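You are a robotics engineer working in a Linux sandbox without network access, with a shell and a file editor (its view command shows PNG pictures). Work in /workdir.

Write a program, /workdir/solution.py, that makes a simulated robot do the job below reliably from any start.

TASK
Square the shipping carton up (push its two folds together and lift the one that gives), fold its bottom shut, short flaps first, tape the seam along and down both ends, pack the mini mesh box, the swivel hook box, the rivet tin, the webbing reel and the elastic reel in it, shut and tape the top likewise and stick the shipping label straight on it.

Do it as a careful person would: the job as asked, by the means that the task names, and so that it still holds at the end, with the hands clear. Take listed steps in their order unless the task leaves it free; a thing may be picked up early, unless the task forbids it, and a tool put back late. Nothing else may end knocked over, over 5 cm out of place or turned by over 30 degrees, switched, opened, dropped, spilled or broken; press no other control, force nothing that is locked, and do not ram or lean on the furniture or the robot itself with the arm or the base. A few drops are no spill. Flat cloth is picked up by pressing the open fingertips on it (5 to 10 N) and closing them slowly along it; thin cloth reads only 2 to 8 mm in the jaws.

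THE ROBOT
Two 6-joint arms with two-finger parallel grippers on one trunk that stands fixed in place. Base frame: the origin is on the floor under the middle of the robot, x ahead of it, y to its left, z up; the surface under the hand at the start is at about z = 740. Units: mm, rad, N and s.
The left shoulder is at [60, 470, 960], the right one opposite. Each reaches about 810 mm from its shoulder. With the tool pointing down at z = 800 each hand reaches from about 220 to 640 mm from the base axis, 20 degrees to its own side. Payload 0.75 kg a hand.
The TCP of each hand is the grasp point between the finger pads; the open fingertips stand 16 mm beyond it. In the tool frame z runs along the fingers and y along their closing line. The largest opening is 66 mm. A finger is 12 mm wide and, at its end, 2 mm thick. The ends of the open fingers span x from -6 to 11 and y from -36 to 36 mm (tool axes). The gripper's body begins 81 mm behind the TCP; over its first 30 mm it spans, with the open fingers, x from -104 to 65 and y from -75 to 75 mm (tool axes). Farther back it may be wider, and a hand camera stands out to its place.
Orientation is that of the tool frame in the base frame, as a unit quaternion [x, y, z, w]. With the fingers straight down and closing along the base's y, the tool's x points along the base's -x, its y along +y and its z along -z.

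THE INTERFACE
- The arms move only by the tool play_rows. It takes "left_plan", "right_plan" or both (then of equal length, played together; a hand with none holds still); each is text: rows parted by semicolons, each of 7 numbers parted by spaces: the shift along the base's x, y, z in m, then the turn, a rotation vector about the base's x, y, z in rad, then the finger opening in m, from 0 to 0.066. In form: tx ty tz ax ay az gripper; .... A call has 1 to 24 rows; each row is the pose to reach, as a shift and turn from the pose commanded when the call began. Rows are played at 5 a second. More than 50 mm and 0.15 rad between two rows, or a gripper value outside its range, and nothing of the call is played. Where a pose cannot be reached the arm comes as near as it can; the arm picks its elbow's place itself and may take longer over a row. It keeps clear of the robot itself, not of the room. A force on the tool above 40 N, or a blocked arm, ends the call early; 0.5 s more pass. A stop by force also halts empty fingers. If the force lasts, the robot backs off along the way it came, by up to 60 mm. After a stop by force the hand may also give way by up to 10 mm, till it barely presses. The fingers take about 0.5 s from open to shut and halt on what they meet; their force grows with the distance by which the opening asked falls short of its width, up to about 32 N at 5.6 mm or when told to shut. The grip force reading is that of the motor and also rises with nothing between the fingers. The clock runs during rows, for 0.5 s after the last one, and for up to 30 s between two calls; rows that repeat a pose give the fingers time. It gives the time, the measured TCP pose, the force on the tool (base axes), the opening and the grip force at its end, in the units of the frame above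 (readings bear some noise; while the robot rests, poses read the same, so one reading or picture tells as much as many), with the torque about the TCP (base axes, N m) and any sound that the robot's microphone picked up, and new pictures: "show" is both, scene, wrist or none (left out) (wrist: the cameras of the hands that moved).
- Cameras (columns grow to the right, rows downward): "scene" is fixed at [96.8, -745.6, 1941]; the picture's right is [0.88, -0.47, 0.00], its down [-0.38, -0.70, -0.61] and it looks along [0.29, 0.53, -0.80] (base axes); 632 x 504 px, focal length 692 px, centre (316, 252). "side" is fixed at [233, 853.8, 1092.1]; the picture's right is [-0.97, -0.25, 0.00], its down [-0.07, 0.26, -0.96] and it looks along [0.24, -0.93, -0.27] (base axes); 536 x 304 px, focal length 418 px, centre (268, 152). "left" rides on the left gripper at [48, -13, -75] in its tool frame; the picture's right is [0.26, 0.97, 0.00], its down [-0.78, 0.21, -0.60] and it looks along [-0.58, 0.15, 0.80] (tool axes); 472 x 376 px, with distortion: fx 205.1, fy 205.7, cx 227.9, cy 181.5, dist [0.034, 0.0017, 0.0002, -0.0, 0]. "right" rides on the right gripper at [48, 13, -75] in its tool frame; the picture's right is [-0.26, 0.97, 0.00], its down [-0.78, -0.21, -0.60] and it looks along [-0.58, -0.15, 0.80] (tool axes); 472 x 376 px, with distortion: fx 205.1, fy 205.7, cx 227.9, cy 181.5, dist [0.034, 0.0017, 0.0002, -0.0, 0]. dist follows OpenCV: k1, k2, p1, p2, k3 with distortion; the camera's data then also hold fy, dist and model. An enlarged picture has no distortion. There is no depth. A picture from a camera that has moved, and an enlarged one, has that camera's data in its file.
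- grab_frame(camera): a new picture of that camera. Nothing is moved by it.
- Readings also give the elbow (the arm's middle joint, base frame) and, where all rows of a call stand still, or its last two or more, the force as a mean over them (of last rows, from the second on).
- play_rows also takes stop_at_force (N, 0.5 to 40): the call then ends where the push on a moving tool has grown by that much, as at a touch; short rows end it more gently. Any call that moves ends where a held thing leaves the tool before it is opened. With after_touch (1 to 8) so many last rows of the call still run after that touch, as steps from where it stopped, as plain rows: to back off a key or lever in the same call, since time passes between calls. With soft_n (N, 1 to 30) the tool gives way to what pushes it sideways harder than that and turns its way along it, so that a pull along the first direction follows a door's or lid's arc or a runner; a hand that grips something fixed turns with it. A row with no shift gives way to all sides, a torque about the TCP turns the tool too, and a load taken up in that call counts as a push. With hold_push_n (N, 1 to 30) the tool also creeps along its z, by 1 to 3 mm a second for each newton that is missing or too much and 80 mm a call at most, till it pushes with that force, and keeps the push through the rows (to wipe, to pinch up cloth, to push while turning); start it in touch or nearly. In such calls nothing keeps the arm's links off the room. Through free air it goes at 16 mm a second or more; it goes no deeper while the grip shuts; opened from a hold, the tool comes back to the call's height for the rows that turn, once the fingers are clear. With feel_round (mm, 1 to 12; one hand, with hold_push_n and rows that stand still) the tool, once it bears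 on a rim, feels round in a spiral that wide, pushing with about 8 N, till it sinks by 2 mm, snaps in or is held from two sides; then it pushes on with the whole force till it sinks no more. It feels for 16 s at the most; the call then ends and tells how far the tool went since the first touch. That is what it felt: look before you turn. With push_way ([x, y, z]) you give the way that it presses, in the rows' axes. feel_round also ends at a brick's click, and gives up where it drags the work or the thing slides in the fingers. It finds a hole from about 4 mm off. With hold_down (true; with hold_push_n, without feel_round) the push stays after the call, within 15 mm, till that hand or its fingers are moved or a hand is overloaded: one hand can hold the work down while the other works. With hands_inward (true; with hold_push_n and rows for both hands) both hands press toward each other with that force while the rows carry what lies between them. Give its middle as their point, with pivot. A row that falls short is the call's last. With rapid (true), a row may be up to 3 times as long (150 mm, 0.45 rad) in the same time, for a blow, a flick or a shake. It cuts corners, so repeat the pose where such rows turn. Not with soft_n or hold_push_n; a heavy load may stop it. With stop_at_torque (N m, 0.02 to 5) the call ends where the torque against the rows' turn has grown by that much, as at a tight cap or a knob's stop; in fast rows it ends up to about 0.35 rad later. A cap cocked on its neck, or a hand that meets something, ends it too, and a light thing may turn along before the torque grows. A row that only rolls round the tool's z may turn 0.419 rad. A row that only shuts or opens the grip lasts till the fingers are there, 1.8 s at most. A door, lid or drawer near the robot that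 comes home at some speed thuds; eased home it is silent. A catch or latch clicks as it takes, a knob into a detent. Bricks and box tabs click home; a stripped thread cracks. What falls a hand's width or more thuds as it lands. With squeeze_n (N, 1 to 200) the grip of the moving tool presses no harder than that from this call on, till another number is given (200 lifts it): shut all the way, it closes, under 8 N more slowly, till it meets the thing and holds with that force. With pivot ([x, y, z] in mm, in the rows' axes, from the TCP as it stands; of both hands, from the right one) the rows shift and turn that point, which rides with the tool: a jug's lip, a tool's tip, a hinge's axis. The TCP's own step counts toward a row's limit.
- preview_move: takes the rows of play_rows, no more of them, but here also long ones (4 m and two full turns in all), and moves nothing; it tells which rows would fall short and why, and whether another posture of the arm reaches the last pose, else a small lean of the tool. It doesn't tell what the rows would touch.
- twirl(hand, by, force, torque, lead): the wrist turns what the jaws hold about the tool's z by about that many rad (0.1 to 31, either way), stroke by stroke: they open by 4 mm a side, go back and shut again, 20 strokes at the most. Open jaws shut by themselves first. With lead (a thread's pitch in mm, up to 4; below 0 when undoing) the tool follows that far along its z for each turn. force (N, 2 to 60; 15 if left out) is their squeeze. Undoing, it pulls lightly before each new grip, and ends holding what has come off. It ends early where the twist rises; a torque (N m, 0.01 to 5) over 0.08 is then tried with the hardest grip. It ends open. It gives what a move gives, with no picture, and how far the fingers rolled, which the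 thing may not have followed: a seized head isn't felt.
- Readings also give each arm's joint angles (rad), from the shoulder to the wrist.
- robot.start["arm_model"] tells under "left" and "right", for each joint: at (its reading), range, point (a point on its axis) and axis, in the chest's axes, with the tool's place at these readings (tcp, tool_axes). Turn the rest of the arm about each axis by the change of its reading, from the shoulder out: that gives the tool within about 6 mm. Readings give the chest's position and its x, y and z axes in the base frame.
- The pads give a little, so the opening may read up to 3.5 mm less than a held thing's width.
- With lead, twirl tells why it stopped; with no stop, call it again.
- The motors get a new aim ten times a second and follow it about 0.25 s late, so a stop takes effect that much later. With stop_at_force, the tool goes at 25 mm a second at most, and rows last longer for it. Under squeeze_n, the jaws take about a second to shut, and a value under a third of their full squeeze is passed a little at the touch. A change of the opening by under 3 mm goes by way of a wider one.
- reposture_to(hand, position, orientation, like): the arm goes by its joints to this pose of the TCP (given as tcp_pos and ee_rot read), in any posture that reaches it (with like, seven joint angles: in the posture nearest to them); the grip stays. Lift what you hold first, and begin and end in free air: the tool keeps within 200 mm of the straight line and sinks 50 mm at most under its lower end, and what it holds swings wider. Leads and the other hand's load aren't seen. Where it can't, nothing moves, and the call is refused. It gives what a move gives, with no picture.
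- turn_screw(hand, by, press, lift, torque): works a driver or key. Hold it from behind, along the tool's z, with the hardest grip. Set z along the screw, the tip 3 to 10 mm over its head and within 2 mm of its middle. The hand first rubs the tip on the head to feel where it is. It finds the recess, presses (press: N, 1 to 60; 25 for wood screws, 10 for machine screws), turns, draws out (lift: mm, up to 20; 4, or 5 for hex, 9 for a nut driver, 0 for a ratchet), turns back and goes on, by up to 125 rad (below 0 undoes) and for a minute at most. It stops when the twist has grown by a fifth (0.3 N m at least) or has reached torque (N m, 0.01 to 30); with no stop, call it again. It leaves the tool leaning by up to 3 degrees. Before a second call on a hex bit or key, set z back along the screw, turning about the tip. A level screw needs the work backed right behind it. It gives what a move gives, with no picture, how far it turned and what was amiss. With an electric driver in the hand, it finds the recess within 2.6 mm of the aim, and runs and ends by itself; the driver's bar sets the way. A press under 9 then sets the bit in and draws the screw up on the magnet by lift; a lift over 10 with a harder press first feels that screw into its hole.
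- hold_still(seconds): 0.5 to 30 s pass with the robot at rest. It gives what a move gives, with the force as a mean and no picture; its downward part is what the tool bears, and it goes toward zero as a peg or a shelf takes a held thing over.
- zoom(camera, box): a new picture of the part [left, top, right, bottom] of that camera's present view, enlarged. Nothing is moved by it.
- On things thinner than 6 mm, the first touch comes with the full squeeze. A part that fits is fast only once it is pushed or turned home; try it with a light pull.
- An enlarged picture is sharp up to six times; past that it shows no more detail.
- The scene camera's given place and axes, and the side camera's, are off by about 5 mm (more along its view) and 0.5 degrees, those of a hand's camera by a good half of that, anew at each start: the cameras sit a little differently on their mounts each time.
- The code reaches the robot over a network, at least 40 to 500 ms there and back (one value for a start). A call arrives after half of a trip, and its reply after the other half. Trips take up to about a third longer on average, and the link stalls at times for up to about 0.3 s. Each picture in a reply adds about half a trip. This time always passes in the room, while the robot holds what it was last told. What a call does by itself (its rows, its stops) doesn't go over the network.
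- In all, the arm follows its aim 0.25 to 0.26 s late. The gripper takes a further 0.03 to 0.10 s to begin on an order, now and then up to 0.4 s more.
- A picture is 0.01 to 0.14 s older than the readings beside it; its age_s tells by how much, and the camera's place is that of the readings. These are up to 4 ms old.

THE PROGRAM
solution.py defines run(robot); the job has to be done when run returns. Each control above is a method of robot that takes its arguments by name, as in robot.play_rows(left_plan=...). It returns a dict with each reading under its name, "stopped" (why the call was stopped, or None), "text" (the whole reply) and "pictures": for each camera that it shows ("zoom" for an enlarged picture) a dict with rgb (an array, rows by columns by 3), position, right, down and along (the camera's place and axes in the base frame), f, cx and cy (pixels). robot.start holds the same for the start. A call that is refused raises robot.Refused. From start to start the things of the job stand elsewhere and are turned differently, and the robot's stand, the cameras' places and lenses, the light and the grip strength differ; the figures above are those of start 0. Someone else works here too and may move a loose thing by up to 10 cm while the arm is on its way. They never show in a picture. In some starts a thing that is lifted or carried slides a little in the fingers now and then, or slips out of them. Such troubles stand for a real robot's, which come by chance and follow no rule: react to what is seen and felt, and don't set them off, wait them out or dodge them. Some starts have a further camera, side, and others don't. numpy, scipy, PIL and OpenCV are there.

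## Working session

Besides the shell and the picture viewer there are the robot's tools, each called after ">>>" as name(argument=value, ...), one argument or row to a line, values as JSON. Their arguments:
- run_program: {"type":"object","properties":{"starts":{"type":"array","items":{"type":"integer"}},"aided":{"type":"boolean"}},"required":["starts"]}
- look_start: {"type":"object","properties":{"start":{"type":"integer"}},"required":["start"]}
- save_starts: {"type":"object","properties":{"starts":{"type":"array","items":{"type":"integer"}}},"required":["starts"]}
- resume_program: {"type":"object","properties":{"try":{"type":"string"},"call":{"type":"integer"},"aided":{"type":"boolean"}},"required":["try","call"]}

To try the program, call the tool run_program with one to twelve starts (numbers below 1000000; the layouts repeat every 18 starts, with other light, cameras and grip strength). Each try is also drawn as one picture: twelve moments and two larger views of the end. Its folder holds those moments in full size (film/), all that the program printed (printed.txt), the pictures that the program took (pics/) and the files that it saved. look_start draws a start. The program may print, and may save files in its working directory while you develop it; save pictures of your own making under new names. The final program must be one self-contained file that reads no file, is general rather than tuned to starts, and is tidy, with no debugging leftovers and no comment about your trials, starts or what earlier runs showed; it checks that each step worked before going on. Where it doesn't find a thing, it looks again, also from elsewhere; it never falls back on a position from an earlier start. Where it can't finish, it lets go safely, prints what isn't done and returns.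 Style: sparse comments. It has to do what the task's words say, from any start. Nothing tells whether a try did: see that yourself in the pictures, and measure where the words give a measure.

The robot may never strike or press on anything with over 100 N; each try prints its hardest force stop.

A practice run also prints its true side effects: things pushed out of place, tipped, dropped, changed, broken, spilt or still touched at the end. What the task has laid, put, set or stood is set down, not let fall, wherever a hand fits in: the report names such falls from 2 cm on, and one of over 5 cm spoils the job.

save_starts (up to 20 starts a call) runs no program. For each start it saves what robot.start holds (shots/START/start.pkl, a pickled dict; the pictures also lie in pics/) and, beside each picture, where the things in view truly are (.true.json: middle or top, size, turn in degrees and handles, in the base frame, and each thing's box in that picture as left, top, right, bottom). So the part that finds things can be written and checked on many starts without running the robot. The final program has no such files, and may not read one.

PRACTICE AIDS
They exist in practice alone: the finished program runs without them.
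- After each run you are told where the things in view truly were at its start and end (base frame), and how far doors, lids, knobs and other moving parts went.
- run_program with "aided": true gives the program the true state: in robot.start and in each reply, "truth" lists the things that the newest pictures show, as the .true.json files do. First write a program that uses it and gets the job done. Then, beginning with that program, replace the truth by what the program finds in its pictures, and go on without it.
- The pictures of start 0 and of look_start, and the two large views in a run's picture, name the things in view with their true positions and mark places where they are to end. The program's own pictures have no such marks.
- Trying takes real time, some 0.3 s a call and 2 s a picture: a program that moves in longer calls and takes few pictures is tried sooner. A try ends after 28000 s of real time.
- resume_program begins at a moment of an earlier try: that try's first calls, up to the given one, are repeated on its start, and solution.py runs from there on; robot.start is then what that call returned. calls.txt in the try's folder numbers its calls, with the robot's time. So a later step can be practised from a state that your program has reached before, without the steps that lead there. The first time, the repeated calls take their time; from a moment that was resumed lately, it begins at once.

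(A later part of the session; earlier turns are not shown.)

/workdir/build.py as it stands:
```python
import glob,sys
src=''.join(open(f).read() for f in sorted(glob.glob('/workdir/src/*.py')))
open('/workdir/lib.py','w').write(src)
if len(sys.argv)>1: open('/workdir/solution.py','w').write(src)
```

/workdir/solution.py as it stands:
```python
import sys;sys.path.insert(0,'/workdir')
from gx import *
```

```bash
cd /workdir && cat src/h_pack.py src/z_run.py; cat dropx.py
```

```text
    # ------------------------------------------------------------ packing

    def pack(self):
        T = self.place('kit')
        del self.obstacles['kit']
        self.expect('tray', T, LOOSE)
        self.mind('tray')
        for name, p in KIT.items():
            self.expect(name, T @ pose([*p, 4]), LOOSE)
            self.mind(name)
        self.park('right')
        for name in PACKING:
            self.transfer(name)
            self.stow(name)
        self.see_carton(near=-40, far=-40, left=0, right=0)

    def transfer(self, name):
        """Takes the thing into the carton; where it slips out on the way, picks it up again."""
        for _ in range(4):
            try:
                self.pick(name)
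                return self.put(name)
            except Slipped:
                T = self.tcp('left')
                inside = clearance([T[:3, 3]], (self.place('carton'), [120, 85, 300])) < 0
                self.expect(name, flat(*T[:2, 3], heading(T), PACKING[name][6] if inside else 743), LOOSE)
                self.move(left=up(T, max(940 - T[2, 3], 0)), gl=66, squeeze_n=200)
                if inside:
                    return self.see_packed(name, 90, 90)
                self.seek(name, 'left', turn=90 * ('box' in name), spread=loose_item(name))
        raise Failed('the %s keeps slipping out of the hand' % name)

    def pick(self, name):
        width, height, depth, tilt = PACKING[name][:4]
        others = [box for n, box in self.obstacles.items() if n in KIT and n != name]
        fingers = np.vstack(open_fingers(66))

        def paths(T):
            p = apply(T, [0, 0, height - depth])
            home = np.arctan2(*(shoulder('left') - p)[1::-1])
            turns = heading(T) + np.linspace(0, 2 * np.pi, 2 if 'box' in name else 16, endpoint=False)
            G = max([within_reach(p, turn, tilt) for turn in turns if np.cos(turn - home) > -.01],
                    key=lambda G: min([8] + [clearance(apply(G, fingers), box) for box in others]) + G[:2, 0] @ unit(shoulder('left') - p)[:2])
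            return dict(left=[within_reach(p + 110 * Z, heading(G), tilt), G, within_reach(p + 190 * Z, heading(G), tilt)])

        def bias(places, expected=self.place(name)[:2, 3]):
            taken = sum(norm(places - T[:2, 3], axis=1) < 35 for T, half in others)
            return .1 * (norm(places - expected, axis=1) < 15) - taken

        for _ in range(4):
            _, G, high = self.approach(name, paths, turn=90 * ('box' in name), bias=bias, spread=loose_item(name))['left']
            self.move(left=back(G, 45))
            self.settle(left=back(G, 45))
            self.move(left=G, step=15)
            self.settle(left=G)
            self.move(gl=0, hold=4, squeeze_n=20, press=SIDE)
            if -10 < self.width('left') - width < 3:
                del self.obstacles[name]
                self.watch('left', name)
                self.picked = G
                self.carry('left', shape=apply(inv(G), self.shape(name).edges[:, 0] - height * Z))
                self.move(left=[back(G, 50), high])
                return
            self.move(gl=66, hold=3)
            self.move(left=back(G, 70))
        raise Failed('the %s cannot be gripped' % name)

    def reaching_in(self, u, v, z, tilt):
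        K = self.place('carton')
        return within_reach(apply(K, [u, v, z - K[2, 3]]), heading(K) + np.pi / 2, tilt)

    def expect_packed(self, name, u, v):
        K = self.place('carton')
        self.expect(name, K @ flat(u, v, np.pi / 2, PACKING[name][6] - K[2, 3]), LOOSE)

    def put(self, name):
        _, height, depth, tilt, u, v, floor = PACKING[name]
        low = floor + height - depth
        way = [self.reaching_in(x, v, z, tilt) for x, z in ((-5, 970), (-5, 935), (u / 2, 860), (u, low + 14))]
        self.swing('left', way[0], way[1:])
        self.move(left=way[1:], step=18)
        self.settle(left=way[-1])
        self.set_down()
        self.move(left=back(self.goal['left'], depth + 14), step=7)
        self.expect_packed(name, u, v)

    def set_down(self):
        self.move(fl=-2 * Z, hold=7, hold_push_n=2, push_way=[0, 0, -1])
        self.move(gl=66, fl=0, hold=3, squeeze_n=200)
        self.carry('left')

    def stow(self, name):
        """Pushes the low things on to the carton's ends, and sees that the thing lies in its place."""
        width, height, depth, tilt, end, _, floor = PACKING[name]
        for _ in range(3):
            u, v = apply(inv(self.place('carton')), self.place(name)[:3, 3])[:2]
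            side, v = np.sign(end), np.clip(v, -31, 31)
            if end:
                behind = np.clip(u - side * (width / 2 + 16), -36, 36)
                if self.tcp('left')[2, 3] > 900:
                    self.move(left=self.reaching_in(0, v, 860, tilt), gl=0)
                self.move(left=self.reaching_in(behind, v, floor + height + 14, tilt), gl=0, hold=2)
                self.move(left=[self.reaching_in(x, v, floor + 10, tilt) for x in (behind, 20 * side)], step=10)
                self.move(gl=66, hold=3)
                self.move(left=self.reaching_in(10 * side, v, floor + 50, tilt), step=15)
                self.expect_packed(name, 83 * side, v)
            if self.tcp('left')[2, 3] < 900:
                self.move(left=[self.reaching_in(x, v, z, tilt) for x, z in ((0, 860), (-5, 960))])
            self.see_packed(name, 25, 20)
            if not end or side * apply(inv(self.place('carton')), self.place(name)[:3, 3])[0] > 62:
                return
        raise Failed('the %s does not go to its place in the carton' % name)

    def see_packed(self, name, span, turn):
        for v, tilt, wider in ((15, 3, 0), (31, 0, 15), (-10, 8, 50), (15, 3, 70)):
            self.move(left=self.reaching_in(-5, v, 960, tilt), gl=66, hold=1)
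            views = [self.view('left')]
            self.find('carton', views, 25, 4, least=.62)
            if self.find(name, views, span + wider, turn * ('box' in name), loose_item(name)):
                del self.obstacles[name]
                return
        raise Failed('the %s is not to be seen in the carton' % name)

    def return_tray(self):
        if apart(self.place('tray'), self.home['tray'])[0] < 15:
            return
        rim = oblong(220, 270, 6).mean(1)
        goal = next(T for T in (shift(self.home['tray'], y * Y) for y in range(0, 200, 5))
                    if clearance(apply(T, rim), self.obstacles['carton']) > 4)
        for _ in range(3):
            self.slide('tray', goal)
            if close(self.place('tray'), goal, 15, .2):
                return
        raise Failed('the tray is not back in its place')

    # ------------------------------------------------------------ labelling

    def label(self):
        K = self.place('carton')
        S, hang = K @ pose([-10, -42, 4], Rz(np.pi)), pose(R=Ry(rad(49)))

        def laying(angle, grasp, z=0):
            return S @ pose([57 - 106 * np.cos(rad(angle)), 0, 106 * np.sin(rad(angle)) + z]) @ grasp

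        def way(grasp):
            return [laying(49, grasp, 40), laying(49, grasp), laying(4, grasp)]

        def pressing(x, z):
            return S @ touch([x, 0, z], Z, lean(30, 180), -Y)

        for _ in range(3):
            grasp = self.take_label(way)
            self.carry('right', shape=apply(inv(grasp) @ hang, lattice([0, -38, 0], [100, 38, 0])))
            self.swing('right', way(grasp)[0], way(grasp)[1:])
            seat = self.see_label(self.tcp('right') @ inv(grasp) @ hang)
            if seat is not None:
                break
            self.carry('right')
        else:
            raise Failed('the label cannot be taken')
        grasp = hang @ inv(seat) @ inv(hang) @ grasp
        self.settle(right=laying(49, grasp, 15))
        self.move(right=[laying(angle, grasp) for angle in (49, 35, 20, 10, 4)], step=8)
        self.swing('left', pressing(20, 70), [pressing(20, 0)])
        self.move(left=pressing(20, 10), gl=44)
        self.move(fl=-6 * Z, hold=8, hold_push_n=5, push_way=[0, 0, -1], hold_down=True)
        self.move(right=laying(4, grasp, 4), gr=10, hold=3)
        free = shift(laying(4, grasp, 6), -30 * S[:3, 0])
        self.move(right=free, step=6)
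        self.carry('right')
        self.move(right=[shift(free, 45 * Z - 60 * K[:3, 1]), shift(free, [-95, -200, 95])])
        for x in (-45, -15, 48):
            self.move(left=up(self.tcp('left'), 18), fl=0)
            self.move(left=[pressing(x, 22), pressing(x, 7)])
            self.move(fl=-6 * Z, hold=6, hold_push_n=5, push_way=[0, 0, -1])
        self.move(left=up(self.tcp('left'), 90), fl=0)
        self.obstacles['feeder'] = self.obstacles['label']
        self.expect('label', S, LOOSE)
        self.seek('label', 'right', span=40)
        if not close(S, self.place('label'), 30, rad(8)):
            raise Failed('the label is not straight')

    def take_label(self, later):
        """Pinches the label's free end; gives how the hand holds it."""
        def path(skew):
            L = self.place('label')
            T = L @ pose([-41, 0, -3]) @ pinch(skew)
            return [up(back(T, 60), 80), back(T, 40), T] + [shift(T, x * L[:3, 0] + z * Z) for x, z in ((-5, 20), (10, 55), (20, 130))]

        def worth(skew):
            room = min(clearance(apply(T, PALM), self.obstacles['gun']) for T in path(skew))
            return min(comfort('right', path(skew)), comfort('right', later(pinch(skew))), .2) + min(room - 6, 0) / 50 - abs(skew) / 1000

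        self.seek('label', 'right', [(10, 50, 260, 0), *LOOKS])
        skew = max(range(-45, 46, 5), key=worth)
        way = path(skew)
        self.swing('right', way[0], way[1:])
        self.move(right=way[1], gr=30)
        self.settle(right=way[1])
        self.move(right=way[2], step=10)
        self.settle(right=way[2])
        self.move(gr=0, hold=5, press=SIDE)
        self.move(right=way[3:], step=8)
        return pinch(skew)

    def see_label(self, L):
        """How the label in the hand is shifted and turned from the pose L; None where the hand is empty."""
        for how in ((-50, 50, 260, 0), (-80, 45, 280, 0)):
            view = self.look('left', apply(L, 43 * X), *how)
            self.expect('held label', L, [0] * 6)
            if self.find('held label', [view], 0, spread=[5, 5, 3, 3, 3, 5], least=.55):
                D = inv(L) @ self.place('held label')
                return flat(*D[:2, 3], heading(D), 0)

    # ------------------------------------------------------------ ending

    def leave(self, h):
        """Sets down what the hand holds and takes it out of the way."""
        self.rest()
        name = self.holding.get(h, [None])[0]
        if name == 'tape gun':
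            self.lay_gun(self.place('carton'))
        elif name in KIT:
            self.move(left=up(self.goal[h], max(970 - self.goal[h][2, 3], 0)))
            self.swing(h, up(self.picked, 110), [self.picked])
            self.move(left=up(self.picked, 12), step=18)
            self.set_down()
        self.go(h, grip=66, hold=2, squeeze_n=200)
        self.go(h, up(back(self.goal[h], 30), 50 * (self.goal[h][2, 3] < 1000)), step=20)
        self.park(h)


def run(robot):
    job = Job(robot)
    steps = job.steps()
    try:
        while steps:
            steps[0][1]()
            del steps[0]
        print('The carton is packed, taped and labelled.')
    except Exception as trouble:
        print('Stopped: %s. Not done: %s.' % (trouble, ', '.join(what for what, _ in steps)))
    for h in SIDE:
            job.leave(h)
from dj import *
import inspect,textwrap
PLAN={0:('take_gun',3,.9),1:('take_gun',4,.9),2:('take_gun',5,.35),3:('take_gun',5,.7),4:('stroke',0,.1),5:('stroke',0,.9),6:('lay_gun',0,.02),7:('lay_gun',0,.2),8:('lay_gun',0,.42),9:('lay_gun',0,.6),10:('lay_gun',0,.75),11:('lay_gun',0,.88)}
START=int(os.getcwd().split('start')[-1].split('_')[0]) if 'start' in os.getcwd() else 0
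class Dropper(DevJob):
    armed=None;count=0
    def play(s,rows,grips,**k):
        fs=[x.name for x in traceback.extract_stack()]
        if s.armed and s.holding.get('right',[0])[0]=='tape gun' and s.armed[0] in fs and 'right' in grips:
            s.count+=1
            if s.count>s.armed[1]:
                n=max(1,int(len(rows)*s.armed[2]));s.armed=None;s.count=0;super().play(rows[:n],grips,**k)
                G=s.tcp('right')@inv(s.gun);log('DROP',s.last['clock'],caller(),G[:3,3].round())
                super().play([{'right':rows[n-1]['right']}]*4,{'right':60});super().play([{'right':rows[n-1]['right']}]*3,{'right':0})
                s.holding['right']='tape gun',22;s.check_grips()
        return super().play(rows,grips,**k)
class Exp(Dropper):
    spoilt=False
    def crack_long(s):
        super().crack_long();s.armed=PLAN[START%12] if START%12 not in(1,6,7) else None
    def move(s,*a,**k):
        if START%12 in(1,6,7) and not s.spoilt and caller().startswith('open_up') and isinstance(k.get('left'),list) and len(k['left'])==3:
            s.spoilt=True;h,n={1:('left',0),6:('left',1),7:('right',1)}[START%12];k[h]=k[h][:n]+[up(T,35) for T in k[h][n:]];log('SPOIL',h,n)
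        return super().move(*a,**k)
```

```bash
cd /workdir && cp -r src src_103 && python3 build.py && cp lib.py /tmp/lib_before.py && awk 'length>120{print FILENAME":"FNR":"length": "$0}' src/*.py
```

```text
src/a_geom.py:169:123:                       k * np.arccos(np.clip(M[2, 2], -1, 1)), s * np.arctan2(k * M[2, 1], -k * M[2, 0])]) for k in (1, -1)]
src/a_geom.py:219:121:     return max(paths, key=lambda path: min(comfort(h, path), .25) - max(0, max(stretch(h, T) for T in path) - 565) / 100)
src/b_motion.py:5:123: FINGER = np.array([(x, y, 16 - d) for d, *xs, t in ((0, -2, 8, 3), (25, -10, 14, 12), (50, -19, 21, 22), (70, -26, 27, 26))
src/b_motion.py:87:123:         """Notes what the hand holds: its weight, its middle, the point that it presses with and its shape (tool frame)."""
src/b_motion.py:167:121:             n = 1 + int(max(max(*np.divide(apart(last[h][0], nxt[h][0]), [step, turn]), norm(nxt[h][1] - last[h][1]) / 3)
src/b_motion.py:216:130:         return min(other.query(P, distance_upper_bound=60)[0].min() - 12, *(clearance(P, box) for box in self.obstacles.values()))
src/b_motion.py:273:124:             self.last = self.robot.reposture_to(hand=h, position=fk(h, q)[:3, 3].tolist(), like=np.insert(q, 2, 0).tolist(),
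src/c_shapes.py:94:123:         edges += [line([-115, s * 132, 8], [42, s * 132, 14], gap=25), line([55, s * 136, 14], [285, s * 136, 14], gap=25)]
src/c_shapes.py:96:125:     return Shape([risen(e) for e in edges], dict(card=risen(lattice([-105, -120, 12], [275, 120, 12], 100)[::2])), slack=1.5)
src/c_shapes.py:103:129:         edges += [circle(53.8, z, -106.8, 58.5, 9, (200, 350)), line([-11, -6, z], [-40, 48, z]), line([-11, -9, z], [9, -9, z])]
src/c_shapes.py:105:121:     return Shape(edges, dict(orange=np.vstack([middle + 17 * Z, middle - 17 * Z]), blue=[[-176, 24, 8], [-176, 24, -8]]),
src/c_shapes.py:122:127:         return Shape([line(*plate), roll(53.8, -25, 8, (25, 155)), roll(37, -25, 4, (35, 145)), *edges], slack=[2, 2, 2, 3, 3],
src/c_shapes.py:123:126:                      spots=dict(blue=blue, orange=roll(46, -25, 4, (35, 170))[:, 0], steel=[[-150, 45, -29], [-60, 35, -29]]))
src/c_shapes.py:148:133:         ([-.4, 33.2, 16], [7.4, 33.2, 16]), ([-2, 33.3, 14], [-11.3, 35.6, -16]), ([8.9, 36.4, 14], [15.5, 47.3, -16]))], slack=.1)),
src/d_sight.py:91:121:         """For each edge, the nearest line in the picture within reach (pixels): its normal, a point and its strength."""
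src/d_sight.py:191:124:                     return view.project(C, (P - middle) @ turns[i].transpose(0, 2, 1) + middle + moves[i, None] * [1, 1, 0])
src/d_sight.py:214:125:             moves = np.unique((moves[:, None] + lattice([-1] * 3, [1] * 3, 2) * cell * step).reshape(-1, 3).round(4), axis=0)
src/d_sight.py:257:122:                     table = np.c_[((points - at) * normal).sum(1), noise, strength, np.full(len(P), names.index(name)), J]
src/e_find.py:58:123:                 agreed = [self.locate(name, [self.look(hand, self.middle(name), *near)], 40, 8) for hand, near in closeups]
src/e_find.py:64:123:         """Which of these things fits best on the table within span of p, and how well; each is left where it fits best."""
src/e_find.py:73:121:         """Brings the open hands to the first poses of paths(the thing's pose), and makes sure that it is still there."""
src/f_carton.py:78:135:         way += [pose(blend(shift(way[2], [-40, 0, 40]), end, t)[:3, 3], Rz(turn) @ end[:3, :3]) for t, turn in ((.3, -1.8), (.7, -.9))]
src/f_carton.py:101:123:         return [('finding the things', self.survey), ('making room', self.make_room), ('squaring the carton', self.square),
src/f_carton.py:145:122:         grips = [(normal * reach + np.cross(Z, normal) * t, normal) for axis, reach, half in ((X, 108, 105), (Y, 133, 80))
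src/f_carton.py:185:124:             ways, down = self.approach('flat carton', paths), dict(fl=-4 * Z, fr=-4 * Z, hold_push_n=4, push_way=[0, 0, -1])
src/f_carton.py:188:129:             self.move(**{h: [up(T, (self.tcp(h) - way[1])[2, 3]) for T in way[2:5]] for h, way in ways.items()}, step=10, **down)
src/f_carton.py:206:125:         """Pushes the folds together, the right fingertips this far off the table, and lifts the right fold over the left."""
src/f_carton.py:225:126:             return up(C @ corner('right', tilt, 110 + 170 * np.cos(rad(angle)), 4 + 168 * np.sin(rad(angle))), table['right'])
src/f_carton.py:244:129:         self.move(**together([pinched(blend(C, end, t), 45, 28, 3) for t in (0, .33, .67, 1)] + [pinched(end, 45, 30)]), step=15)
src/f_carton.py:252:130:         self.move(right=[ridge(end, angle, 20) for angle in (105, 125, 146)], fr=[bearing(20, 10), bearing(10, 7), bearing(0, 6)],
src/f_carton.py:283:127:         path += [holding(blend(up(upright, 10), up(last, 22), t), 90) for t in (.25, .5, .75, 1)] + [holding(up(last, 13), 90)]
src/f_carton.py:305:122:         """Finds the carton's pose and gives it with the flaps' angles (degrees); flaps: those that moved, and whereto."""
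src/f_carton.py:336:134:             ways = {h: [poke(K, h, *p) for p in ((-20, 70, 8), (25, 62, 10), (46, 30, 22), (42, 0, 32), (31, -49, 32))] for h in SIDE}
src/f_carton.py:355:121:             return poke(K, other, -10 - gap, z, 10) if h == 'left' else K @ touch([-124 - gap, 0, z], -X, lean(33, 0), Y)
src/f_carton.py:388:123:         self.move(right=near(40, 15) + [off(near(0, r=60), -15), off(near(0, r=-12), -15)] + near(0, r=-12), fl=0, step=15,
src/f_carton.py:400:127:         arcs = {h: [on_flap(K, h, a, 64, 30) for a in np.linspace(angle, 65, 6)] for h, angle in zip(('right', 'left'), flaps)}
src/f_carton.py:443:122:         plan = [(0, 50, 40), (0, 0, 20), (0, 0, 3), *((i, 0, 0) for i in range(last + 1)), (last, 0, 25), (last, 100, 45)]
src/f_carton.py:469:123:                 *((self.bench, over * t, 5) for t in (.35, .7, 1, .7, .35, 0)), (self.bench, 0, 0), (self.bench, 0, 0, 65)]
src/f_carton.py:499:132:                                   dict(left=[(-60, 48), (-90, 48), (-115, 48)], right=[(112, 38), (125, 55), (100, 45), (110, 60)]))
src/f_carton.py:509:128:         self.carry_carton([(0, 854), (0, 875), (15, 890), *((turn, 925) for turn in range(30, 151, 15)), (165, 875), (180, 850),
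src/f_carton.py:510:125:                            (180, 822), (180, 813)], dict(left=[(-90, 60, 70, 125)], right=[(125, 55), (110, 60), (112, 38)]))
src/f_carton.py:545:129:         self.move(left=[inside('left', *p) for p in ((45, 70, 12), (0, 10, 12), (0, -12, 12), (0, -12, 2))], step=12, press=SIDE)
src/g_tape.py:39:142:         views += [self.look(h, apply(K, [u, 0, -15]), *how) for h, u, how in (('left', -122, (-40, 45, 250)), ('right', 122, (110, 25, 230)))]
src/g_tape.py:40:122:         top = np.max([self.contrast(view, np.array([[u, 0, 6] for u in range(-110, 111, 20)])) for view in views], axis=0)
src/g_tape.py:41:132:         near, far = (self.contrast(view, np.array([[u, 0, z] for z in (-10, -29, -48)])) for view, u in zip(views[2:], (-123, 123)))
src/g_tape.py:90:124:         """Lifts the gun by its handle's end till it hangs, and lays it at home hub up; False where that is out of reach."""
src/g_tape.py:102:124:             return ([back(hand(G, yaw, tilt), d) for d in (110, 45, 0)] + [drawn_in('right', hand(G, yaw, tilt, 1060), 545)]
src/g_tape.py:110:129:         choices = itertools.product(slewed(self.home['gun'], (0, -15, 15)), (-245, -230), (0, 20, -20, 35, -35), (1, -1), (0, 1))
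src/g_tape.py:149:130:             step = max((Rz(rad(a)) @ unit(step) * np.clip(norm(step), 50, 150) for a in (0, -20, 20, -40, 40, -70, 70)), key=room)
src/g_tape.py:165:129:             return ([shift(up(G @ handle(0), 120), 90 * G[:3, 0])] + [tipped(G, a, 0) @ handle(.9 * a) for a in range(0, 41, 10)]
src/g_tape.py:201:126:         return any(self.roll(stop, step=20, hold=1) and self.see_gun() for stop in ((205, 28, 0), (185, 15, 0), (230, 20, 5)))
src/g_tape.py:220:129:         return self.go('right', [gun_at(K, *stop) @ self.gun for stop in stops], force=-push * Z, step=step, turn=.06, **options)
src/g_tape.py:235:121:         """Takes the roller along an end wall through these stops (height, slant, how far the hand turns on to press)."""
src/g_tape.py:237:134:         path = [gun_at(K, 136 * end, z, slant) @ grip @ pose(R=Rz(-end * rad(pry))) @ inv(grip) @ self.gun for z, slant, pry in stops]
src/g_tape.py:241:129:         """Presses the roller on an end wall till the gun pries the jaws; gives the turn that it takes, or 0 if it slips over."""
src/g_tape.py:309:131:         self.move(right=[tipped(G, a, 0) @ pose(H[:3, 3], handle(a)[:3, :3]) for a in np.linspace(angle, 0, 5)], step=12, turn=.08,
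src/h_pack.py:44:143:                     key=lambda G: min([8] + [clearance(apply(G, fingers), box) for box in others]) + G[:2, 0] @ unit(shoulder('left') - p)[:2])
src/h_pack.py:45:123:             return dict(left=[within_reach(p + 110 * Z, heading(G), tilt), G, within_reach(p + 190 * Z, heading(G), tilt)])
src/h_pack.py:52:122:             _, G, high = self.approach(name, paths, turn=90 * ('box' in name), bias=bias, spread=loose_item(name))['left']
src/h_pack.py:189:135:             return [up(back(T, 60), 80), back(T, 40), T] + [shift(T, x * L[:3, 0] + z * Z) for x, z in ((-5, 20), (10, 55), (20, 130))]
src/h_pack.py:193:137:             return min(comfort('right', path(skew)), comfort('right', later(pinch(skew))), .2) + min(room - 6, 0) / 50 - abs(skew) / 1000
```

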